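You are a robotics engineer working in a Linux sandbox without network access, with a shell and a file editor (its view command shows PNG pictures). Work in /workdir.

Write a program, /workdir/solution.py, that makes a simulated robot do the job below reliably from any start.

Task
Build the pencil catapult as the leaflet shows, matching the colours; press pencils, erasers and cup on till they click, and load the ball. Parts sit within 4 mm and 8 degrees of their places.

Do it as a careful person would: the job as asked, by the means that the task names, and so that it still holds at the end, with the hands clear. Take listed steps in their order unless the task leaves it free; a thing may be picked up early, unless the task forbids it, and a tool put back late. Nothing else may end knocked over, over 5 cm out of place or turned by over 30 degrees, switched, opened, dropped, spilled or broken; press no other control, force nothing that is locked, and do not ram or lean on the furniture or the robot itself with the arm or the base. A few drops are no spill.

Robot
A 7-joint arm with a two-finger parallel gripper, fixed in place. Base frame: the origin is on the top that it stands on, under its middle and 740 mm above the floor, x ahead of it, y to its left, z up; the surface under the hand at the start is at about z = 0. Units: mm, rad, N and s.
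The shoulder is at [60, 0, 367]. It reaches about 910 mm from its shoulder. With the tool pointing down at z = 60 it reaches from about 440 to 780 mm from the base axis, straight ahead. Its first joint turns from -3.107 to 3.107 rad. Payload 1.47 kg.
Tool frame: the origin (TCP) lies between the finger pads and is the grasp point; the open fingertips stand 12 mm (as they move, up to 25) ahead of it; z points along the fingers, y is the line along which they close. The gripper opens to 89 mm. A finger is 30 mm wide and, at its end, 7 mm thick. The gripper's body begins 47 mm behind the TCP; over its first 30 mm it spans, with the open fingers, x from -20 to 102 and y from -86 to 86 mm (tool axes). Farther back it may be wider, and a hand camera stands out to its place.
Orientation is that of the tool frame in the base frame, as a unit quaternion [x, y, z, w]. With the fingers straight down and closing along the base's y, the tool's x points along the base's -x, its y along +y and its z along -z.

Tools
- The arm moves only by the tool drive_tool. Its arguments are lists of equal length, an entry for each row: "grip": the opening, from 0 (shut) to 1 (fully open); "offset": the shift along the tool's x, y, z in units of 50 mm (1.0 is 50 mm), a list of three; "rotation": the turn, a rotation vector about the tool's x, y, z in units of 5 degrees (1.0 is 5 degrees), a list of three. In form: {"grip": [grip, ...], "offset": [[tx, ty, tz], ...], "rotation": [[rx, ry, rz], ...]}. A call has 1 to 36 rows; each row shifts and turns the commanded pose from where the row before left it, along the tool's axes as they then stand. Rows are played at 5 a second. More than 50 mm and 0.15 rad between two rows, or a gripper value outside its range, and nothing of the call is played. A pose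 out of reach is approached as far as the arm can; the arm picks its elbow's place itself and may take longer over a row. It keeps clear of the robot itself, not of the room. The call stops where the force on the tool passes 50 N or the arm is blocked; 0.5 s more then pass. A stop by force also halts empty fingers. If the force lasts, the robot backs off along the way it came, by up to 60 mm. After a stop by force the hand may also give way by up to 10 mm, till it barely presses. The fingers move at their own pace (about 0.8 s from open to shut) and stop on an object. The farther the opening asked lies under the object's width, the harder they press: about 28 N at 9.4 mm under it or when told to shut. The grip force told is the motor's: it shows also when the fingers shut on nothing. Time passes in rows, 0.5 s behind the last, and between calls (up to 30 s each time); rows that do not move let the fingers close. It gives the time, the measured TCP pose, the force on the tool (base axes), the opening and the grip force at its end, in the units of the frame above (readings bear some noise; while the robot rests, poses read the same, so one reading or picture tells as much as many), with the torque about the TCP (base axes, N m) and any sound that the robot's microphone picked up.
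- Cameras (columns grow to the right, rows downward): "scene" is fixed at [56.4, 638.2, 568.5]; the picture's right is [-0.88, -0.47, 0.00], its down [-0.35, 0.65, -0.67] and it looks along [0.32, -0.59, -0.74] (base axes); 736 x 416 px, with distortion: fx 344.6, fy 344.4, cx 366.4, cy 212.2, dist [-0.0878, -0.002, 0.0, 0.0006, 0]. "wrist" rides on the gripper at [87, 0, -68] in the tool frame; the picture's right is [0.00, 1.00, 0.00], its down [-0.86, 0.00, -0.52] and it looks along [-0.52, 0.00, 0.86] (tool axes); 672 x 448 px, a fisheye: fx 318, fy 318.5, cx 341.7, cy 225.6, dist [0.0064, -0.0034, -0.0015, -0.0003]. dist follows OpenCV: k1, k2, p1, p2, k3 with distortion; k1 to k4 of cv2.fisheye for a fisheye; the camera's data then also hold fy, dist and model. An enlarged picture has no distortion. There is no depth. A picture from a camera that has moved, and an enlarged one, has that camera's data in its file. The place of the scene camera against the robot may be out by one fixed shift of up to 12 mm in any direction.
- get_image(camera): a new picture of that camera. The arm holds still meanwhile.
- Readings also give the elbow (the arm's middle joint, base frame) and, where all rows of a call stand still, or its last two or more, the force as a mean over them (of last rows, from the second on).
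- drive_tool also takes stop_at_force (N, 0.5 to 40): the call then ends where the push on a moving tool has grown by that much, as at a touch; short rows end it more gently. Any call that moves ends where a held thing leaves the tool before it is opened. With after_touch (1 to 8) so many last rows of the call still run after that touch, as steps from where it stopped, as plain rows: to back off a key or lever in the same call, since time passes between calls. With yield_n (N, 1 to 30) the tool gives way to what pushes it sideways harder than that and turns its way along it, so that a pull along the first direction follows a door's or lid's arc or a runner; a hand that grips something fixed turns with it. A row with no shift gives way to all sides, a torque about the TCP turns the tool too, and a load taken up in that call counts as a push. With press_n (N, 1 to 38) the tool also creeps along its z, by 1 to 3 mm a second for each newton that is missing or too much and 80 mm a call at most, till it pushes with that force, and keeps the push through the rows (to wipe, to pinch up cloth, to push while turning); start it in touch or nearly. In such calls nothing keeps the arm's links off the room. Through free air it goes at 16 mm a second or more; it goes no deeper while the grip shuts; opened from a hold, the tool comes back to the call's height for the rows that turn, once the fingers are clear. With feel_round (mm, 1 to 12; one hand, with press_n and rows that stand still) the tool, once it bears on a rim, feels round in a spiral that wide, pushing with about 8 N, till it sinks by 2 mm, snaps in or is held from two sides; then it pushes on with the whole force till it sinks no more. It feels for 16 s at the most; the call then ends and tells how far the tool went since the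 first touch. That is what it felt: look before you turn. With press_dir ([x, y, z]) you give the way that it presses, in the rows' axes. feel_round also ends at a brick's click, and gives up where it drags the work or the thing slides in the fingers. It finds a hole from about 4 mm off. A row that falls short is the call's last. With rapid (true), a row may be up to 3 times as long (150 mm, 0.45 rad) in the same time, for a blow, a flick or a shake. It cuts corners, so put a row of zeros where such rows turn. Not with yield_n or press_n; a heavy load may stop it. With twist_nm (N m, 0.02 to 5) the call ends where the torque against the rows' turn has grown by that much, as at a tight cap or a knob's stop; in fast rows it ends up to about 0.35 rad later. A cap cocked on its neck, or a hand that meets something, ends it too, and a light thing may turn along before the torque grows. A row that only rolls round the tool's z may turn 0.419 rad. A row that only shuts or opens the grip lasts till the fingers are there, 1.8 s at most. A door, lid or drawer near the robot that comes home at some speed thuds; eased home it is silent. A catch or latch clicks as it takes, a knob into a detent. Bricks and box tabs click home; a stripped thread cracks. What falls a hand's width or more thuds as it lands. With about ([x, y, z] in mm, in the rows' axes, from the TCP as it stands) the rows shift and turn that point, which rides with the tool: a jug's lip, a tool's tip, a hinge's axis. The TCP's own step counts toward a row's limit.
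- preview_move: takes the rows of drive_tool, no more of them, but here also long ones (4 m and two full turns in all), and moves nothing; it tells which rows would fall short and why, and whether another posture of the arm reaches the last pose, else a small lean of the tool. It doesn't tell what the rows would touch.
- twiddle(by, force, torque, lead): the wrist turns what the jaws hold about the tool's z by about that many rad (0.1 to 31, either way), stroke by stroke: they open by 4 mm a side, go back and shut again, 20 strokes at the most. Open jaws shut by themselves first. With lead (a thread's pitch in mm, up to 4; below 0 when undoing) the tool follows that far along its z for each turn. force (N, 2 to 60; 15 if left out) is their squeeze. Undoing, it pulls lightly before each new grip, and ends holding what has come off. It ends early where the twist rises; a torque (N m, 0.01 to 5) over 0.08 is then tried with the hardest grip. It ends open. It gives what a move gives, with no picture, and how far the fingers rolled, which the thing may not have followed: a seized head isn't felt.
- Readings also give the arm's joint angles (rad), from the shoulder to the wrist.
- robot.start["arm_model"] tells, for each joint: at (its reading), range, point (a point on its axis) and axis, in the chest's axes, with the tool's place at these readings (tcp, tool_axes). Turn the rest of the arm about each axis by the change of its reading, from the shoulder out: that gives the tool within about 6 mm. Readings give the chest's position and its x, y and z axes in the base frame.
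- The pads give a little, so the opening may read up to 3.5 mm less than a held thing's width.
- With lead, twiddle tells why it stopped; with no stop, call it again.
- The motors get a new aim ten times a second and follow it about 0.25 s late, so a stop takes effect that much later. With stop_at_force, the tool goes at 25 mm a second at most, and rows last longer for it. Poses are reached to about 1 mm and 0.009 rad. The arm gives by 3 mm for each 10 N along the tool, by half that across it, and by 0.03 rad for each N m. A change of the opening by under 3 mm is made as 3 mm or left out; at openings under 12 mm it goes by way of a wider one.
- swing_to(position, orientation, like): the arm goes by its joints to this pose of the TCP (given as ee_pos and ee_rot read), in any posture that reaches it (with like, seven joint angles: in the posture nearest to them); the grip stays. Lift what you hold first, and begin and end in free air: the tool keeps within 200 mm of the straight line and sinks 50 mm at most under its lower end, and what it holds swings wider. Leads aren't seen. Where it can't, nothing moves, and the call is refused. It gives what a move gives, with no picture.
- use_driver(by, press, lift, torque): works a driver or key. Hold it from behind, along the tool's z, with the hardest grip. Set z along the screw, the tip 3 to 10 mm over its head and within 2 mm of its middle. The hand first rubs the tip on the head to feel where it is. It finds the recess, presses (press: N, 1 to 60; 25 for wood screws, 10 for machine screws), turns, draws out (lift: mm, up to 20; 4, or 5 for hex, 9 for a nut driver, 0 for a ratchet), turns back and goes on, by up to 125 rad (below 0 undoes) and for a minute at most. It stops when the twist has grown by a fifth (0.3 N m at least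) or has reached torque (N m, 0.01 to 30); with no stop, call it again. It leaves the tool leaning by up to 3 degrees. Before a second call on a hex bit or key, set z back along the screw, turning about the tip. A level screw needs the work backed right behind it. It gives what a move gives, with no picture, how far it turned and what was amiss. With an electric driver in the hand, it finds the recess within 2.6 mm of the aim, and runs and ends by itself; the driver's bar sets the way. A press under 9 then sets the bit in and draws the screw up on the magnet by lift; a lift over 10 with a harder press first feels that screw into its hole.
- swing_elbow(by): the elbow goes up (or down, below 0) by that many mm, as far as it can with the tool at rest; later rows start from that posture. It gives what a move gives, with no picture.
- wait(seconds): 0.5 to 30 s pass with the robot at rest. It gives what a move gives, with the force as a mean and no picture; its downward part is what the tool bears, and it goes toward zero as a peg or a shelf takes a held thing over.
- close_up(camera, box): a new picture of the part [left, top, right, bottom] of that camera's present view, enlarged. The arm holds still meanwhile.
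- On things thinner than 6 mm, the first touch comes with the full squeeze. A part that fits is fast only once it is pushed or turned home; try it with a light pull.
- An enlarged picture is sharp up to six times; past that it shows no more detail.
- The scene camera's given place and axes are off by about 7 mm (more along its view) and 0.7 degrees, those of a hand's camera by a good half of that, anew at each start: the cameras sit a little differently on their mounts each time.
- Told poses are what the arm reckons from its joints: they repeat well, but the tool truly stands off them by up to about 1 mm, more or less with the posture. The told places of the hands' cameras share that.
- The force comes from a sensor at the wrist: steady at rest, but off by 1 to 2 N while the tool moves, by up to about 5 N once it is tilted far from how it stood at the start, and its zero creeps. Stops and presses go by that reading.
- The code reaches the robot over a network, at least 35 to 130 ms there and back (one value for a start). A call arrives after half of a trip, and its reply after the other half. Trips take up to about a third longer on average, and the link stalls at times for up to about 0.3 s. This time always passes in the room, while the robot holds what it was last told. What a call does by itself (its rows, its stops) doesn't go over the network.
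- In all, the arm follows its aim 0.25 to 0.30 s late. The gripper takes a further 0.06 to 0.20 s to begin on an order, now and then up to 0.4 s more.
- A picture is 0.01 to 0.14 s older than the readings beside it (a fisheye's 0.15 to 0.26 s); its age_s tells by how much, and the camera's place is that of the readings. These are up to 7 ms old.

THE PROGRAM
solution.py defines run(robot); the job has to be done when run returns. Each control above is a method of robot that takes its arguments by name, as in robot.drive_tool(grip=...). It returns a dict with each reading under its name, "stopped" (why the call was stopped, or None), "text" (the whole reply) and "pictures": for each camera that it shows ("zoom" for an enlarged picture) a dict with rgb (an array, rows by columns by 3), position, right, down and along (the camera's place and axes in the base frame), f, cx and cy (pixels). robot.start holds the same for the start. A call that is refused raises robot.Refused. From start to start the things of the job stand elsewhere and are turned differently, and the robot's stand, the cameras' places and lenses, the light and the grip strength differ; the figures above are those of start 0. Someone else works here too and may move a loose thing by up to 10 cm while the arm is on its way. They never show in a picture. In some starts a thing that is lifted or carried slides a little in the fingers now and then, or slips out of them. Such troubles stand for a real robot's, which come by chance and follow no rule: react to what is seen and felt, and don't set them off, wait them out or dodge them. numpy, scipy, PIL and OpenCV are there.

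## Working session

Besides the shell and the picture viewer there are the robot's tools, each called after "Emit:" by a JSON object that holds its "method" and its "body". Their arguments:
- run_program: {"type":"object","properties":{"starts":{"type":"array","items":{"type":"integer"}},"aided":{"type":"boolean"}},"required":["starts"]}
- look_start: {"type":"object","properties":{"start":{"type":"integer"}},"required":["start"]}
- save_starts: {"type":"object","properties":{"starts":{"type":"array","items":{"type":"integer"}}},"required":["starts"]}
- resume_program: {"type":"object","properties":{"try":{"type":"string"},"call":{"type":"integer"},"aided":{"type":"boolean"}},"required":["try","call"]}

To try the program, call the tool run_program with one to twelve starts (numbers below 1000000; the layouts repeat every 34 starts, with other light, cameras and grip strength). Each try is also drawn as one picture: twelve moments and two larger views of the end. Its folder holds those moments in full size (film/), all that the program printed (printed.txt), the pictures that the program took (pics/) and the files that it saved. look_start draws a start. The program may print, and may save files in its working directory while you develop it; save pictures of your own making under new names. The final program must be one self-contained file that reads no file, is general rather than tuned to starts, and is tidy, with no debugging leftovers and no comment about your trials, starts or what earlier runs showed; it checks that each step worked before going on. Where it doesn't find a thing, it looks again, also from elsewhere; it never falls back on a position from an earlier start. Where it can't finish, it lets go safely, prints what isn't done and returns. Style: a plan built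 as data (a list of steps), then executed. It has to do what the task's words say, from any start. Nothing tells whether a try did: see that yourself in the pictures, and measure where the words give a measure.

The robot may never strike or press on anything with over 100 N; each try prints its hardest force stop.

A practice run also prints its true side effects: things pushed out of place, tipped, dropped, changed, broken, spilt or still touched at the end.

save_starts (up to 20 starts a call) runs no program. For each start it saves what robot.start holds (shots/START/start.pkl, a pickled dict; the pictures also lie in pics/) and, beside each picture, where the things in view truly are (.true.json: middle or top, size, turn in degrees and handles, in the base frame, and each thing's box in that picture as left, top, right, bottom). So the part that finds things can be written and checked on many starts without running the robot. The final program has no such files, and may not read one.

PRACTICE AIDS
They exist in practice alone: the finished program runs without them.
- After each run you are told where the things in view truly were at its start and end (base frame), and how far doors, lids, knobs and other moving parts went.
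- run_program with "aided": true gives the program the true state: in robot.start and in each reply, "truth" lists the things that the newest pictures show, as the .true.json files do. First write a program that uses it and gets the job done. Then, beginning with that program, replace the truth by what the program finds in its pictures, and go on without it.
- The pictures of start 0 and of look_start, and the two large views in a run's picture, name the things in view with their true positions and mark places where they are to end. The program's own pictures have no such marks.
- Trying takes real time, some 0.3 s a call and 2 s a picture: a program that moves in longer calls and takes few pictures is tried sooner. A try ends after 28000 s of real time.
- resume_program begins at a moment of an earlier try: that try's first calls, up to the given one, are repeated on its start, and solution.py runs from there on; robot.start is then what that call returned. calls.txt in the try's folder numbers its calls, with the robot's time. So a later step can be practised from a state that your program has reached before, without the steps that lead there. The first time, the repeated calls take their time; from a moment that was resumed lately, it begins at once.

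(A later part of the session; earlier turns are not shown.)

```bash
cd /workdir; cat src/50_plan.py; cat src/55_scene.py
```

```text
# ------------------------------------------------------------------------------ planning the grips

class Holds:
    """Ways in which the hand can hold a shape: tool poses in its frame, with widths, costs and attitudes."""

    def __init__(self, shape, found):
        self.shape = shape
        self.poses, self.widths, self.costs, self.attitudes = map(np.array, zip(*found))

    @classmethod
    @functools.cache
    def of(cls, shape, fine):
        return cls(shape, [(pose, grip.width, cost + 2 * rank, rank * 1000 + tilt)
                           for rank, grip in enumerate(shape.grips) for tilt in np.arange(-180, 180, 7.5 if fine else 15)
                           for pose, cost in cls.along(grip, tilt, fine)])

    @staticmethod
    def along(grip, tilt, fine):
        axes, tip, (first, last) = pointing_down(0, tilt), fingertip(grip.width), grip.span
        line = axes[2]
        across = np.cross(EY, line) * (-1 if line[0] > 0 else 1)
        deepest = PAD_HALF_WIDTH * abs(across[0]) + tip * across[2]
        reaches = [reach for reach in grip.reaches if reach is None or tilt % 180]
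        if fine:
            reaches = np.arange(min(filter(None, grip.reaches)), 27, 2.)
        for reach in reaches:
            offset = (tip - 14) * across[2] if reach is None else deepest - reach
            chord = across * offset + np.arange(-60, 60, 0.25)[:, None] * line
            chord = chord[(abs(chord[:, 0]) <= PAD_HALF_WIDTH) & (abs(chord[:, 2] - tip + 20) <= 20)]
            for start in np.arange(first - 32, last, 2 if fine else 4):
                low, high = max(first, start), min(last, start + len(chord) / 4)
                if high - low >= 9:
                    cost = (max(0, min(24, last - first) - (high - low)) / 7 + abs(low + high - first - last) / 40
                            + max(0, min(7, grip.reaches[0] or 7) - (reach or 7)) / 3)
                    yield grip.pose @ frame(axes @ (start * line - chord[0]), axes), cost

    def only(self, some):
        found = list(zip(self.poses[some], self.widths[some], self.costs[some], self.attitudes[some]))
        return Holds(self.shape, found) if found else None

    def fits(self, index):
        """Whether the part keeps clear of the rest of the hand."""
        return Hand.clearance(Obstacles(self.shape.solids), self.poses[index], self.widths[index] + 8) > 0.5


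@dataclass
class Stop:
    """Where the hand grips or lets go, the pose above from which it comes, and the opening that it has room for."""
    part: np.ndarray
    tool: np.ndarray
    above: np.ndarray
    joints: np.ndarray
    opening: float
    cost: float


class End:
    """One end of a transfer: what each hold costs with the part at each of some (pose, cost).

    gaps: by how much the fingers should be able to open there, best first.
    must_see: whether the camera should have the part in sight from above.
    """

    def __init__(self, space, holds, goals, gaps, must_see=False):
        parts, costs = zip(*[(variant, cost) for pose, cost in goals for variant in holds.shape.variants(pose)])
        self.space, self.holds, self.parts = space, holds, np.array(parts)
        self.gaps, self.must_see, self.stops, self.postures = gaps, must_see, {}, {}
        self.tools = self.parts[None] @ holds.poses[:, None]
        lean = np.degrees(np.arccos(np.clip(-self.tools[..., 2, 2], -1, 1)))
        self.costs = np.where(lean < 93, np.array(costs) + 1.2 * (lean / 45) ** 2, np.inf)
        for width in np.unique(holds.widths):
            i, k = np.nonzero(np.isfinite(self.costs) & (holds.widths == width)[:, None])
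            side = (width + gaps[-1]) / 2 + 7
            probes = np.vstack([slab((-15, 15), (-side, side), [fingertip(width)]), slab([0], (-58, 58), [-45]),
                                slab((-32, 32), [0], [-77]), [(103, 0, -60), (-59, 0, -84)]])
            points = probes @ self.tools[i, k, :3, :3].transpose(0, 2, 1) + self.tools[i, k, None, :3, 3]
            blocked = (space.solids.nearest(points.reshape(-1, 3)) < 0.8).reshape(-1, len(probes)).any(1)
            self.costs[i[blocked], k[blocked]] = np.inf

    def weigh_postures(self, usable):
        """Finds the arm's postures for each attitude of the tool that is still in the running."""
        self.costs[~usable] = np.inf
        pairs = {(self.holds.attitudes[i], k): i for i, k in zip(*np.nonzero(np.isfinite(self.costs)))}
        found = self.space.model.postures([self.space.arm.kit @ self.tools[i, k] for (_, k), i in pairs.items()])
        for (attitude, k), postures in zip(pairs, found):
            self.postures[attitude, k] = postures
            self.costs[self.holds.attitudes == attitude, k] += min(map(self.space.model.strain, postures), default=np.inf)

    def stop(self, i, k, near):
        """Checks one hold at one pose in full, with its way in; gives a Stop or None."""
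        if (i, k) not in self.stops:
            self.stops[i, k] = self.examine(i, k, near)
            self.costs[i, k] += self.stops[i, k].cost if self.stops[i, k] else np.inf
        return self.stops[i, k]

    def rule_out(self, i, k, within):
        """Drops the holds that put the tool in the same attitude and within a distance of this one."""
        near = norm(self.tools[:, k, :3, 3] - self.tools[i, k, :3, 3]) < within
        self.costs[near & (self.holds.attitudes == self.holds.attitudes[i]), k] = np.inf

    def way_in(self, i, k):
        """The start of a free, straight way to a hold, the opening that has room on it, and their cost; or None."""
        space, tool, width = self.space, self.tools[i, k], self.holds.widths[i]
        corners = apply(self.parts[k], self.holds.shape.corners)
        lowest = apply(tool, slab((-15, 15), (-20, 20), [25]))[:, 2].min()
        on_work = over_work(corners)
        rise = max((PENCIL_TIP + 22 if on_work else 58) - corners[:, 2].min(), corners[:, 2].max() + 16 - lowest, 30)
        shut = min(space.hand_gap(tool, opening) for opening in {width, self.holds.shape.squeezed_width(width)})
        for gap in self.gaps:
            room = min(shut, space.hand_gap(tool, width + gap))
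            for way in (UP, -tool[:3, 2])[:2 - on_work]:
                if room >= 0.9 and way[2] > 0.5:
                    path = [shifted(tool, way / way[2] * height) for height in np.linspace(8, rise, int(rise / 12) + 1)]
                    core = apply(self.parts[k], self.holds.shape.core) - tool[:3, 3]
                    if all(space.hand_gap(pose, width + gap) > 0.9
                           and (way is UP or space.solids.clearance(core + pose[:3, 3]) > 1) for pose in path):
                        cost = 0.15 * max(0, 4 - room) + 0.1 * (self.gaps[0] - gap) + 0.8 * (way is not UP)
                        return path[-1], width + gap, cost
        self.rule_out(i, k, 0.9 - room)
        return None

    def examine(self, i, k, near):
        space, tool, way = self.space, self.tools[i, k], self.way_in(i, k)
        if way is None:
            return None
        above, opening, cost = way
        cost += 1.5 * (self.must_see and not space.sees(above, apply(self.parts[k], self.holds.shape.corners)))
        for seed in sorted(self.postures[self.holds.attitudes[i], k],
                           key=lambda q: space.model.strain(q) + 0.2 * abs(q - near).max()):
            low = space.follow(tool, seed)
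            high = None if low is None else space.follow(above, low)
            if high is not None and space.serves(low) and space.serves(high):
                cost += 0.5 * space.model.strain(high) + 0.1 * abs(high - near).max() + abs(high - low).max() ** 2
                return Stop(self.parts[k], tool, above, high, opening, cost)
        self.rule_out(i, k, 15)
        return None


@dataclass
class Transfer:
    """One pick and place. It is the last one if it takes the thing to its place in the work."""
    thing: Thing
    width: float
    pick: Stop
    place: Stop
    cost: float
    last: bool = False


def plan_transfer(space, thing, goals, fine=False):
    """The cheapest Transfer of a thing to one of some (pose, cost), or None."""
    holds = Holds.of(thing.shape, fine)
    picks = End(space, holds, [(thing.pose, 0)], (15, 8))
    holds = holds.only(np.isfinite(picks.costs.min(1)))
    if holds is None or not goals:
        return None
    picks, places = End(space, holds, [(thing.pose, 0)], (15, 8), True), End(space, holds, goals, (8,))
    usable = np.isfinite(picks.costs.min(1) + places.costs.min(1))
    picks.weigh_postures(usable)
    places.weigh_postures(np.isfinite(picks.costs.min(1)))
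    best, least, slack, fitting = None, np.inf, 0.5, set()
    for _ in range(4000):
        totals = holds.costs + picks.costs.min(1) + places.costs.min(1)
        i = totals.argmin()
        if totals[i] >= least - slack:
            break
        if i not in fitting and not holds.fits(i):
            picks.costs[i] = np.inf
            continue
        fitting.add(i)
        j, k = picks.costs[i].argmin(), places.costs[i].argmin()
        pick = picks.stop(i, j, space.arm.joints)
        place = pick and places.stop(i, k, pick.joints)
        slack += 0.015 * bool(place)
        if place and holds.costs[i] + picks.costs[i, j] + places.costs[i, k] < least:
            least = holds.costs[i] + picks.costs[i, j] + places.costs[i, k]
            best = Transfer(thing, holds.widths[i], pick, place, least)
    return best


def plan_stop(space, shape, hold, width, goals, gap=8):
    """The cheapest Stop at one of some (pose, cost) for one given hold, or None."""
    end = End(space, Holds(shape, [(hold, width, 0, 0)]), goals, (gap,))
    end.weigh_postures(np.array([True]))
    while np.isfinite(end.costs.min()):
        k = end.costs[0].argmin()
        if (0, k) in end.stops:
            return end.stops[0, k]
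        end.stop(0, k, space.arm.joints)
    return None


def rest_poses(shape, spot):
    """The poses in which a shape can be set down on a spot, in groups of one attitude."""
    groups = []
    for tip in (0, 90) if shape.tips else (0,):
        yaws = range(0, 360, 45) if tip or not shape.round else (0,)
        poses = [shape.about_middle(turn(UP, yaw) @ turn(EY, tip)) for yaw in yaws if yaw < 180 or not shape.reversible]
        groups.append([shifted(pose, spot - shape.middle * [1, 1, 0] - apply(pose, shape.corners)[:, 2].min() * UP)
                       for pose in poses])
    return groups[shape in PENCIL.values():]


def plan_regrip(space, thing, goals, spots):
    """The first of the Transfers that take an awkwardly lying thing to one of the goals, or None.

    It tries by way of one free spot, then with a finer choice of holds, then by way of two spots.
    """
    @functools.cache
    def stage(stops):
        """The poses that lie so many Transfers before the goals, with their costs."""
        rests = []
        for group in (group for spot in spots for group in rest_poses(thing.shape, spot)) if stops else ():
            onward = [(pose, plan_transfer(space, Thing(thing.shape, pose), stage(stops - 1))) for pose in group]
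            rests += sorted([(pose, way.cost) for pose, way in onward if way], key=lambda rest: rest[1])[:2]
        return rests if stops else goals

    for stops, fine in ((1, False), (0, True), (1, True), (2, False), (2, True)):
        transfer = plan_transfer(space, thing, stage(stops), fine)
        if transfer:
            transfer.last = not stops
            return transfer
    return None


# ----------------------------------------------------------------------- keeping track of the parts

KIT_CONTENTS = [*PENCIL.values(), THROWER, KEEPER, KEEPER, BLOCK, BLOCK, CUP, *ERASER.values(), *[TUBE] * 4, BALL]
# Where the tray's own holders and rests would carry a part: first guesses, to be borne out by the pictures.
CRADLES = {**{PENCIL[colour]: [frame((x, y, TRAY_TOP))] for colour, (x, y) in HOLDERS.items()},
           **{shape: [frame((x, y, TRAY_TOP)) for x, y in PEGS if (x > 0) == (shape is TUBE)]
              for shape in (TUBE, *ERASER.values())},
           KEEPER: [frame((-50, y, 19), turn(UP, 90)) for y in (-205, 205)],
           THROWER: [frame((-116.7, -20, 27.5), turn(UP, 90))]}
WORK_AREA = np.array([(-290, -420, 2), (200, 480, 62)])
# Each look: the spot on the table, the camera's distance, and how the line of sight leans along x and y.
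SURVEY = [((-150, 0), 280, (-0.3, 0)), ((-120, -250), 290, (-0.4, 0)), ((-20, -290), 290, (0, -0.15)),
          ((90, -270), 290, (0.35, -0.35)), ((80, 300), 300, (0.4, 0.4)), ((-20, 310), 300, (0, 0.2)),
          ((-140, 270), 290, (-0.4, 0.2))]


class Scene:
    """Knows where the parts are, and looks for them."""

    def __init__(self, arm):
        self.arm = arm
        self.things = [Thing(shape) for shape in KIT_CONTENTS]

    def solids(self, *but):
        return FLOORS + FIXTURES + ROOM + [s for thing in self.things if thing not in but for s in thing.solids]

    def space(self, *but):
        return Space(self.arm, self.solids(*but))

    def screens(self, *but):
        return self.space(*but).solids

    def missing(self):
        return [thing for thing in self.things if thing.pose is None]

    def free_spots(self, thing):
        """Level places with room for a thing and the hand, within easy reach and well apart."""
        spots = slab(np.arange(-260, 120, 15), np.arange(-380, 440, 15), [0])
        spots[:, 2] = floor_height(spots)
        around = circle(np.ptp(thing.shape.corners, axis=0).max() / 2 + 8, 0, 12)
        spots = spots[(floor_height(spots[:, None] + around) == spots[:, 2:]).all(1) & (spots[:, 2] < BASE_TOP)]
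        solids = Obstacles(self.screens(thing).solids[len(FLOORS):])
        room = np.minimum(solids.distances(spots + 6 * UP).min(0), solids.distances(spots + 70 * UP).min(0) - 40)
        merit = np.minimum(room, 75) - abs(norm(apply(self.arm.kit, spots)[:, :2]) - 530) / 8
        chosen = []
        for k in np.argsort(-merit):
            if room[k] > 25 and len(chosen) < 2 and all(norm(spots[k] - other) > 110 for other in chosen):
                chosen.append(spots[k])
        return chosen

    def look(self, target, distance, dislike):
        """A picture of a spot, with the hand well above anything that may lie about unseen."""
        unseen = [box(*WORK_AREA.T[:2], (0, 48))] + [rod(x, y, 6, (0, 116)) for x, y in HOLDERS.values()]
        Space(self.arm, self.solids() + unseen).look_at(target, distance, dislike)
        return self.arm.picture()

    def look_closely(self, points, sights):
        """Brings the camera near some points, to look at them aslant and along none of the given sights."""
        self.space().look_at(points[::max(1, len(points) // 12)], 190, lambda _, sight: (
            abs(angle(sight, -UP) - 38) / 10 + sum(3 * np.exp(-(angle(sight, other) / 40) ** 2) for other in sights)))

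    def tour(self, looks, twist=0):
        views = []
        for (x, y), distance, lean in looks:
            wanted = (*lean, -1) + turn(UP, twist) @ EX * 0.4 * bool(twist)
            try:
                views.append(self.look(np.array([x, y, 52.]), distance - 40, lambda _, sight: angle(sight, wanted) / 10))
            except Trouble:
                continue
        return views

    def set_up(self):
        """Calibrates on the sockets, seen from four sides, and maps all the parts."""
        arm, views, used = self.arm, [], []
        for steepness in (10, 32, 32, 32):
            def dislike(axes, sight):
                return (abs(angle(sight, -UP) - steepness) / 10
                        + sum(3 * np.exp(-(angle(axes[:, 0], other) / 60) ** 2) for other in used))
            views.append(self.look(np.array([0, -25, 52.]), 205, dislike))
            used.append(arm.pose[:3, 0])
            with contextlib.suppress(Trouble):
                calibrate(arm, views)
        calibrate(arm, views, with_fingers=True)
        bare, colours = slab((-45, -12, 12, 45), (-95, -25, 35), [BASE_TOP]), []
        for view in views:
            pixels = view.project(bare)
            colours += list(sample(view.rgb, pixels[None])[0][view.contains(pixels) & ~view.screened(bare, self.screens())])
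        arm.gains = (146, 148, 122) / np.median(colours, 0)
        views += self.tour(SURVEY)
        self.search(views, *WORK_AREA)
        if self.missing():
            self.search(views + self.tour(SURVEY, 90), *WORK_AREA)

    def search(self, views, low, high):
        """Looks in the views, within a box, for the parts whose places are not known."""
        for thing in self.missing():
            for pose in CRADLES.get(thing.shape, ()):
                if all(norm(other.pose[:3, 3] - pose[:3, 3]) > 5 for other in self.things if other.pose is not None):
                    fit = fit_shape(thing.shape, pose, views, self.screens(), (4, 2, 1), (3, 3, 1, 2, 2, 3), resting=True)
                    if fit.support > 0.6 and fit.count > 40 and thing.pose is None:
                        thing.pose = fit.pose
        if not views or not self.missing():
            return
        volume = Volume(views, self.screens().solids, low, high)
        for shape in dict.fromkeys(thing.shape for thing in self.missing()):
            wanted, screens = [thing for thing in self.missing() if thing.shape is shape], self.screens()

            def rating(fit):
                return fit.merit(shape) + 0.5 * volume.score(shape, fit.pose)

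            def is_possible(fit):
                around = self.screens()
                return ((around.nearest(apply(fit.pose, shape.core)) < -1).mean() < 0.1
                        and around.nearest(apply(fit.pose, shape.skin)).min() < 5)

            fits = [fit_shape(shape, pose, views, screens, (7, 4, 2, 1.2), (6, 6, 4, 15, 15, 15), resting=True)
                    for pose in volume.guesses(shape, screens.solids, 4 * len(wanted) + 6)]
            for fit in sorted(fits, key=rating, reverse=True):
                if wanted and fit.count > 30 and rating(fit) > 0.85 and is_possible(fit):
                    fit = fit_loose(shape, fit.pose, views, screens, 0.86)
                    if fit.support > 0.62 and rating(fit) > 0.97 and is_possible(fit):
                        wanted.pop().pose = frame(fit.pose[:3, 3]) if shape is BALL else fit.pose

    def find(self, thing):
        """Looks for a lost thing: around its last place, then everywhere, then from other sides."""
        if thing.pose is None and thing.last_place is not None:
            x, y, _ = thing.last_place
            views = self.tour([((x, y), 270, (0.3 * a, 0.3 * b)) for a, b, _ in circle(1, 0, 3)])
            self.search(views, (x - 160, y - 160, 2), (x + 160, y + 160, 130))
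        for twist in (0, 210):
            if thing.pose is None:
                self.search(self.tour(SURVEY + [((0, 0), 280, (0.3, 0))], twist), *WORK_AREA)
        if thing.pose is None:
            thing.last_place = None

    def check(self, view, *but):
        """Notes which of the loose things near the camera are no longer where they were."""
        for thing in self.things:
            if thing.pose is not None and not thing.fitted and thing not in but and norm(thing.place - view.eye) < 330:
                fit = fit_shape(thing.shape, thing.pose, [view], self.screens(thing), (2.5, 1.2), (1, 1, 1, 2, 2, 2))
                if fit.count >= 20 and fit.support < 0.25:
                    thing.lose()

    def inspect(self, thing):
        """Refits a loose thing from two sides."""
        corners, views = apply(thing.pose, thing.shape.corners), []
        for _ in range(2):
            self.look_closely(corners, [thing.place - view.eye for view in views])
            views.append(self.arm.close_up(corners))
        self.measure(thing, views)

    def measure(self, thing, views):
        """Refits a loose thing in close views."""
        shape = thing.shape
        fit = fit_loose(shape, thing.pose, views, self.screens(thing), 0.8)
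        if fit.support < 0.62 or fit.worst < 0.35:
            thing.lose()
            raise Trouble(f'the {shape.name} is not where it was')
        thing.pose = frame(fit.pose[:3, 3]) if shape is BALL else fit.pose
```

```bash
cd /workdir; cat src/40_arm.py; cat src/25_shapes.py
```

```text
class Arm:
    """Drives the robot in the kit's frame, and holds the calibration."""
    FELL_SHORT = 'the arm fell short'

    def __init__(self, robot):
        self.robot, self.model = robot, Kinematics(robot.start)
        self.kit = np.eye(4)
        self.camera_error = np.eye(4)
        self.gains = np.ones(3)
        self.grip = robot.start['opening']
        self.load = None
        self.clicks = 0
        self.shunned = []
        self.read(robot.start)
        self.aim = self.told
        self.lens = robot.start['pictures']['wrist']
        self.mount = inverse(self.told) @ camera_pose(self.lens)

    def read(self, reply):
        self.reply = reply
        self.told = frame(reply['ee_pos'], Rotation.from_quat(reply['ee_rot']).as_matrix())
        self.joints, self.opening = np.array(reply['joint angles']), reply['opening']
        self.force = np.array(reply['contact_force']) @ self.kit[:3, :3]
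        self.hear(reply)
        return reply['stopped']

    def hear(self, reply):
        self.clicks += bool(re.search('heard:.*(snap|click)', reply['text']))
        return reply

    @property
    def pose(self):
        return inverse(self.kit) @ self.told

    @property
    def commanded(self):
        return inverse(self.kit) @ self.aim

    def rows(self, goal, step):
        """Rows from the commanded pose straight to a goal in the base frame."""
        way, spin = goal[:3, 3] - self.aim[:3, 3], rotvec(self.aim[:3, :3].T @ goal[:3, :3])
        count = int(min(32, max(1, np.ceil(norm(way) / step), np.ceil(norm(spin) / 0.12))))
        axes = [self.aim[:3, :3] @ Rotation.from_rotvec(spin * k / count).as_matrix() for k in range(count)]
        return dict(offset=[(way @ a / count / 50).tolist() for a in axes],
                    rotation=[(np.degrees(spin) / count / 5).tolist()] * count,
                    grip=[self.grip / FULL_OPENING] * count)

    def drive(self, rows, rest=0, **guards):
        for name, still in (('offset', [0, 0, 0]), ('rotation', [0, 0, 0]), ('grip', self.grip / FULL_OPENING)):
            rows[name] = rows.get(name, []) + [still] * rest
        stopped = self.read(self.robot.drive_tool(**rows, **guards))
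        self.aim = self.told if stopped else self.aim
        return stopped

    def line(self, goal, step=40, rest=0, **guards):
        """Moves straight to a pose; gives the reason if the move was stopped."""
        goal = self.kit @ goal
        stopped = self.drive(self.rows(goal, step), rest, **guards)
        if norm(goal[:3, 3] - self.told[:3, 3]) > 5 + 0.6 * norm(self.force):
            stopped = stopped or self.FELL_SHORT
        self.aim = self.told if stopped else goal
        return stopped

    def feel_round(self, radius, force):
        self.drive({}, rest=3, press_n=force, feel_round=radius, press_dir=(-self.told[2, :3]).tolist())
        self.aim = self.told

    def swing(self, joints, goal=None):
        """Goes to a posture by the joints; False if the robot finds no way."""
        goal = self.model.forward(joints)[0][0] if goal is None else self.kit @ goal
        try:
            reply = self.robot.swing_to(position=goal[:3, 3].tolist(), like=joints.tolist(),
                                        orientation=Rotation.from_matrix(goal[:3, :3]).as_quat().tolist())
        except self.robot.Refused:
            return False
        stopped = self.read(reply)
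        self.aim = self.told if stopped or norm(goal[:3, 3] - self.told[:3, 3]) > 3 else goal
        if stopped:
            raise Trouble(f'a swing was stopped: {stopped}')
        return True

        self.grip = float(np.clip(opening, 0, FULL_OPENING))
        return self.drive({}, rest=1)

    @property
    def holding(self):
        return self.opening > self.grip + 3

    def pause(self, seconds=0.5):
        self.read(self.robot.wait(seconds=seconds))

    def picture(self):
        return View(self.hear(self.robot.get_image(camera='wrist'))['pictures']['wrist'], self)

    def close_up(self, points):
        """An enlarged picture around some points."""
        wide = View(self.lens, self, self.told @ self.mount)
        pixels = wide.project(points)
        size = np.array(wide.rgb.shape[1::-1])
        half = np.clip(np.ptp(pixels, axis=0).max() / 2 + 14, 56, 190)
        middle = np.clip((pixels.min(0) + pixels.max(0)) / 2, half, size - half)
        reply = self.robot.close_up(camera='wrist', box=[int(v) for v in (*(middle - half), *(middle + half))])
        return View(self.hear(reply)['pictures']['zoom'], self)


class Space:
    """Judges postures and finds ways through the free space among given solids."""

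    def __init__(self, arm, solids):
        self.arm, self.model = arm, arm.model
        self.to_kit, self.margin = inverse(arm.kit), 14
        stand = [s.moved(self.to_kit) for s in STAND]
        self.solids = Obstacles(list(solids) + stand)
        self.for_elbow = Obstacles(list(solids) + stand[:2] + stand[5:])

    def hand_gap(self, pose, opening):
        return Hand.clearance(self.solids, pose, opening)

    def arm_gap(self, joints):
        (balls, own), radii = self.model.links(joints), self.model.LINK_RADII
        balls = apply(self.to_kit, balls)
        return min(own, self.for_elbow.clearance(balls[:5], radii[:5], 40), self.solids.clearance(balls[5:], radii[5:], 40))

    def serves(self, joints, gap=4):
        """Whether a posture keeps the arm clear, and away from those that the robot could not take."""
        return all(abs(joints - shunned)[:6].max() > reach for shunned, reach in self.arm.shunned) and self.arm_gap(joints) > gap

    def sees(self, pose, points):
        """Whether the hand camera has most of some points in sight with the tool at a pose."""
        return self.solids.hides(apply(pose, self.arm.mount[:3, 3]), points).mean() < 0.4

    def postures(self, poses):
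        """For each pose, the distinct postures that reach it with the arm clear."""
        found = []
        for options in self.model.postures([self.arm.kit @ p for p in poses]):
            distinct = [q for k, q in enumerate(options) if all(abs(q - r).max() > 0.3 for r in options[:k])]
            found.append([q for q in distinct if self.serves(q)])
        return found

    def follow(self, pose, joints):
        """The posture that a straight move from a near posture ends in, or None."""
        (found,), (good,) = self.model.solve((self.arm.kit @ pose)[None], [joints], 0, 14)
        return found if good and abs(found - joints).max() < 1.3 else None

    def path(self, start, end):
        """Postures along the swing between two, with the tool's poses."""
        joints = np.linspace(start, end, 4 + int(abs(end - start).max() / 0.07))
        return joints, self.to_kit @ self.model.forward(joints)[0]

    def is_free(self, start, end):
        """Whether the swing between two postures keeps its distance, more so in its middle."""
        arm, (path, poses) = self.arm, self.path(start, end)
        for shunned, reach in arm.shunned:
            apart = abs(path - shunned)[:, :6].max(1)
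            if apart.min() < min(reach, 0.9 * apart[0]):
                return False
        for k in sorted(range(1, len(path) - 1), key=lambda k: k % 4):
            need = self.margin * min(1, 0.14 + norm(poses[[0, -1], :3, 3] - poses[k, :3, 3]).min() / 47)
            if self.arm_gap(path[k]) < need or self.hand_gap(poses[k], arm.opening) < need:
                return False
            if arm.load is not None and self.solids.clearance(apply(poses[k], arm.load)) < need:
                return False
        return True

    def is_direct(self, start, end):
        """Whether the tool stays near enough to the straight line for the robot to make the swing in one."""
        places = self.path(start, end)[1][:, :3, 3]
        return (norm(places - np.linspace(places[0], places[-1], len(places))).max() < 150
                and places[:, 2].min() > places[[0, -1], 2].min() - 35)

    def ways_up(self, pose, by):
        """Poses above a pose: straight up, and also toward the middle of the arm's reach."""
        outward = (pose[:3, 3] - self.to_kit[:3, 3]) * [1, 1, 0]
        return [shifted(pose, by * (UP + slant * np.sign(480 - norm(outward)) * unit(outward))) for slant in (0, 0.5, -0.5)]

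    def raised(self, joints, by):
        for pose in self.ways_up(self.to_kit @ self.model.forward(joints)[0][0], by):
            found = self.follow(pose, joints)
            if found is not None and self.serves(found) and self.is_free(joints, found):
                return found
        return None

    def step_clear(self):
        """Moves straight up and toward the middle of the arm's reach, where more ways are open."""
        arm = self.arm
        goal = self.ways_up(arm.pose, 90)[1]
        if arm.pose[2, 3] < 300 and all(self.hand_gap(pose, arm.opening) > 3 for pose in np.linspace(arm.pose, goal, 8)[1:]):
            arm.line(goal, stop_at_force=6)

    def route(self, goal):
        """Postures to swing through to a goal posture: direct, else over the top, else by the middle."""
        start = self.arm.joints
        if self.is_free(start, goal):
            return [goal]
        ups, downs = ([q] + [r for r in (self.raised(q, by) for by in (60, 120, 190)) if r is not None]
                      for q in (start, goal))
        pairs = sorted(itertools.product(range(len(ups)), range(len(downs))), key=sum)

        def through(i, middle, j):
            return [ups[i]] * (i > 0) + middle + [downs[j]] * (j > 0) + [goal]

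        for i, j in pairs[1:]:
            if self.is_free(ups[i], downs[j]):
                return through(i, [], j)
        dice = np.random.default_rng(0)
        for scatter in np.linspace(0, 1, 30):
            middle = (start + goal) / 2
            middle[[1, 2, 3, 5]] = 0, 0, 2.0, 1.0
            middle += scatter * dice.uniform(-1, 1, 7) * (0.5, 0.5, 0.2, 0.5, 1, 0.7, 1.5)
            middle = np.clip(middle, *(self.model.range + (0.15, -0.15)).T)
            i = next((i for i, q in enumerate(ups) if self.is_free(q, middle)), None)
            j = None if i is None else next((j for j, q in enumerate(downs) if self.is_free(middle, q)), None)
            if j is not None:
                return through(i, [middle], j)
        return None

    def move(self, joints, pose=None):
        """Swings to a posture, in parts if need be; False if the robot cannot get there."""
        arm = self.arm
        if self.is_direct(arm.joints, joints) and arm.swing(joints, pose):
            return True
        if abs(joints - arm.joints).max() > 0.6:
            return self.move((arm.joints + joints) / 2) and self.move(joints, pose)
        pose, start = self.to_kit @ self.model.forward(joints)[0][0] if pose is None else pose, arm.pose
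        if not arm.line(pose) and norm(arm.pose - pose)[:3].max() < 3:
            return True
        arm.line(start)
        if abs(joints - arm.joints)[:6].max() > 0.12:
            arm.shunned.append((joints, 0.6 * abs(joints - arm.joints)[:6].max()))
        return False

    def travel(self, pose, joints):
        """Goes to a pose by a free route; by a narrower one if there is none, or the robot refuses a part of it."""
        for attempt, self.margin in enumerate((14, 14, 8, 14, 8, 4)):
            if not self.serves(joints, 0):
                break
            if attempt == 3:
                self.step_clear()
            route = self.route(joints)
            if route and all(self.move(stop, pose if stop is joints else None) for stop in route):
                return
        if abs(joints - self.arm.joints)[:6].max() > 0.25:
            self.arm.shunned.append((joints, 0.15))
        raise Trouble('no free way to the next pose')

    def look_at(self, points, distance, dislike):
        """Brings the camera to where it sees the points, at the least of dislike(tool axes, line of sight)."""
        arm, points = self.arm, np.atleast_2d(points)
        options = []
        for yaw, tilt in itertools.product(range(0, 360, 20), (-25, -12, 0, 15, 30, 45, 60)):
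            axes = pointing_down(yaw, tilt)
            sight = axes @ arm.mount[:3, :3] @ unit([0, -0.1, 1])
            eye = points.mean(0) - sight * distance
            unseen = self.solids.hides(eye, points).mean()
            options.append((frame(eye - axes @ arm.mount[:3, 3], axes), dislike(axes, sight) + 8 * unseen))
        ranked = [(cost + self.model.strain(q) + 0.4 * abs(q - arm.joints).max(), pose, q)
                  for (pose, cost), postures in zip(options, self.postures([p for p, _ in options])) for q in postures]
        ranked.sort(key=lambda option: option[0])
        for _, pose, joints in itertools.islice((r for r in ranked if self.hand_gap(r[1], arm.opening) > 12), 8):
            try:
                self.travel(pose, joints)
            except Trouble:
                continue
            arm.pause()
            return
        raise Trouble('no place to look from')


def find_kit(arm):
    """Places the kit's frame roughly, from the start's pictures or else by looking round from high up."""
    pictures = arm.robot.start['pictures']

    def views():
        yield View(pictures['wrist'], arm)
        yield View(pictures['scene'], arm, on_hand=False)
        x, y, z = arm.pose[:3, 3]
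        arm.line(shifted(arm.pose, max(0, 370 - z) * UP))
        space, first = Space(arm, FLOORS[:1]), np.degrees(np.arctan2(y, x))
        for bearing in sorted(range(-150, 151, 30), key=lambda b: abs(b - first / 2)):
            pose = frame(turn(UP, bearing) @ [430, 0, 380], pointing_down(bearing + 135, 15))
            for joints in space.postures([pose])[0][:1]:
                if arm.swing(joints, pose):
                    arm.pause()
                    yield arm.picture()

    for view in views():
        kit = spot_sockets(view)
        if kit is not None:
            arm.kit = kit
            return
    raise Trouble('the kit is nowhere in sight')


# -------------------------------------------------------------------------------------- the parts

@dataclass
class Grip:
    """A way to grip. The fingers close along the pose's y on a line along its z, within span.

    reaches: how far the pads may stand out beyond that line; None lays it across their middle.
    """
    pose: np.ndarray
    width: float
    span: tuple
    reaches: tuple


@dataclass
class Rim:
    """An edge on a level face that looks up (side 1) or down (-1), with the colour on its left as seen."""
    path: np.ndarray
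    side: int
    colour: str


def round_rim(radius, z, side, colour, x=0):
    """The edge of a disc, or with a radius below 0, of a hole."""
    loop = circle(abs(radius), z, x=x)[::int(-side * np.sign(radius))]
    return Rim(np.vstack([loop, loop[:1]]), side, colour)


@dataclass(eq=False)
class Shape:
    """A kind of part, upright in its own frame.

    hulls: its convex pieces, as (corners, colour). rims: its Rims. solids: the room it takes.
    spins: in how many turns about z it looks the same. reversible: whether it does so upside down.
    tips: whether it also rests steadily when tipped over about its y.
    crown: for a push fit, the opening at which the fingertips can press on its top.
    soft: whether a grip flattens it.
    """
    name: str
    colour: str
    hulls: list
    rims: list
    solids: list
    grips: list
    spins: int = 24
    reversible: bool = False
    tips: bool = True
    crown: float = 0
    soft: bool = False

    def __post_init__(self):
        self.corners = np.vstack([corners for corners, _ in self.hulls])
        self.middle = (self.corners.min(0) + self.corners.max(0)) / 2
        self.skin = np.vstack([solid.skin(4) for solid in self.solids])
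        self.core = np.vstack([solid.grown(-2).skin(4) for solid in self.solids])
        self.round = self.spins > 2

    def squeezed_width(self, width):
        return width - min(8, 0.3 * width) * self.soft

    def squeezed(self, way, share):
        """The shape as it looks when pressed to a share of its width along a direction."""
        def press(points):
            return points - (1 - share) * np.outer((points - self.middle) @ way, way)

        return replace(self, hulls=[(press(corners), colour) for corners, colour in self.hulls],
                       rims=[replace(rim, path=press(rim.path)) for rim in self.rims])

    def about_middle(self, axes):
        return frame(self.middle - axes @ self.middle, axes)

    def variants(self, pose):
        """The poses that look like the given one; a round part's first has its y level."""
        if self.round and abs(pose[2, 2]) < 0.999:
            pose = pose @ frame(axes=turn(UP, np.degrees(np.arctan2(pose[2, 1], pose[2, 0]))))
        flips = [np.eye(3), turn(EX, 180)][:1 + self.reversible]
        return [pose @ self.about_middle(turn(UP, 360 * k / self.spins) @ flip)
                for k in range(self.spins) for flip in flips]


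def turned(*profile, x=0):
    return np.vstack([circle(radius, z, x=x) for radius, z in profile])


def slab(x, y, z):
    return np.array(list(itertools.product(x, y, z)), float)


def lengthwise(z):
    return frame((0, 0, z), turn(EY, 90))


def sleeve_grips(width, span, height):
    """Across a short cylinder, or else from end to end."""
    return [Grip(frame(), width, span, (None, 7, 4.5)),
            Grip(frame((0, 0, height / 2), turn(EX, 90)), height, (-7, 7), (7, 5))]


def pencil(colour):
    hulls = [(turned((5.35, 0), (5.35, 87.8)), colour), (turned((5, 87.8), (2.6, 97.2)), 'cork'),
             (turned((2.6, 97.2), (1.1, 103.2)), colour)]
    solids = [rod(0, 0, 5.4, (0, 92)), rod(0, 0, 3.8, (92, 98)), rod(0, 0, 2.2, (98, 103.5))]
    grips = [Grip(frame(), 10.4, span, (None, 4)) for span in ((38, 87), (0, 50))]
    return Shape(f'{colour} pencil', colour, hulls, [], solids, grips)


def eraser(colour):
    hulls = [(turned((8.45, 0), (8.45, 28.5), (4, 36.5)), colour)]
    solids = [rod(0, 0, 8.3, (0, 31)), rod(0, 0, 6, (31, 36.5))]
    return Shape(f'{colour} eraser', colour, hulls, [round_rim(-5.8, 0, -1, colour)], solids,
                 sleeve_grips(16.4, (3, 28), 36.5), soft=True)


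def bar(name, colour, height, pieces, grips, reversible):
    rims = [round_rim(-6.1, z, side, colour, x) for x in (-28, 28) for z, side in ((0, -1), (height, 1))]
    if len(pieces) > 1:
        rims += [Rim(slab([-4.3 * s], (10 * s, -10 * s), [height]), 1, colour) for s in (1, -1)]
    return Shape(name, colour, [(slab(x, (-11, 11), z), colour) for x, z in pieces], rims,
                 [box((-43, 43), (-11, 11), (0, height))], grips, 2, reversible, tips=height > 12)


def throwing_arm():
    beam, hub = ((-74.6, 123.3), (-8, 8), (-4.2, 4.6)), ((-8.7, 8.7), (-22.8, 22.8), (-6.1, 6.1))
    hulls = [(slab(*beam), 'wood'), (slab(*hub), 'wood'), (turned((11.1, 4.6), (11.1, 8.1), x=-63.3), 'red'),
             (turned((3.7, -50.5), (3.7, 50.5)) @ turn(EX, 90).T, 'yellow')]
    solids = [box(*beam), box(*hub), box((-3.7, 3.7), (-52, 52), (-3.7, 3.7)),
              rod(-63.3, 0, 11.1, (4.6, 8.1)), rod(ARM_PEG[0], 0, 3.1, (4.6, 11.4))]
    rims = [round_rim(11.1, 8.1, 1, 'red', -63.3), round_rim(3.1, 11.4, 1, 'cork', ARM_PEG[0])]
    return Shape('throwing arm', 'wood', hulls, rims, solids, [Grip(lengthwise(3), 16, (12, 66), (9, 6.5))], 1, tips=False)


ARM_PEG = np.array([109.4, 0, 4.6])
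PENCIL, ERASER = ({colour: make(colour) for colour in SOCKETS} for make in (pencil, eraser))
TUBE = Shape('tube', 'black', [(turned((8.85, 0), (8.85, 35.6)), 'black')],
             [round_rim(6.1, 0.5, -1, 'bore'), round_rim(6.1, 35.1, 1, 'bore')], [rod(0, 0, 8.8, (0, 35.6))],
             sleeve_grips(17.4, (3, 35), 35.6), reversible=True)
BLOCK = bar('block', 'wood', 17.5, [((-43, -4.3), (0, 17.5)), ((4.3, 43), (0, 17.5)), ((-4.3, 4.3), (0, 8.5))],
            [Grip(lengthwise(12), 22, (-43.5, 43.5), (9, 6, 3)),
             Grip(lengthwise(8.75) @ frame(axes=turn(UP, 90)), 17.5, (-43.5, 43.5), (8,))], False)
KEEPER = bar('keeper', 'white', 8, [((-43, 43), (0, 8))],
             [Grip(lengthwise(6.5), 22, (-43.5, 43.5), (4.5,)),
              Grip(lengthwise(4) @ frame(axes=turn(UP, 90)), 8, (-43.5, 43.5), (8,))], True)
THROWER = throwing_arm()
CUP = Shape('cup', 'orange', [(turned((15.9, 0), (15.9, 20)), 'orange')],
            [round_rim(-13.5, 20, 1, 'orange'), round_rim(-3.4, 0, -1, 'orange')], [rod(0, 0, 16, (0, 20))],
            [Grip(frame(), 31.8, (4, 19), (None, 9))], crown=22)
BALL = Shape('ball', 'cork', [(turned(*(11.3 * circle(1, 0, 24)[:13, 1::-1])), 'cork')], [],
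             [rod(0, 0, 7, (-11, 11)), rod(0, 0, 11, (-6, 6))], [Grip(frame(), 22.4, (-5, 4), (None, 7))],
             tips=False)

RING = {colour: Shape(f'{colour} socket', colour, [(turned((RING_RADIUS, -0.1), (RING_RADIUS, 0)), colour)], [],
                      [rod(0, 0, RING_RADIUS, (-5, 0))], []) for colour in SOCKETS}


@dataclass(eq=False)
class Thing:
    """A part in the room. Its pose is None while its place is not known."""
    shape: Shape
    pose: np.ndarray = None
    last_place: np.ndarray = None
    fitted: bool = False

    @property
    def place(self):
        return self.last_place if self.pose is None else apply(self.pose, self.shape.middle)

    @property
    def solids(self):
        return [] if self.pose is None else [solid.moved(self.pose) for solid in self.shape.solids]

    def lose(self):
        self.last_place, self.pose, self.fitted = self.place, None, False
```

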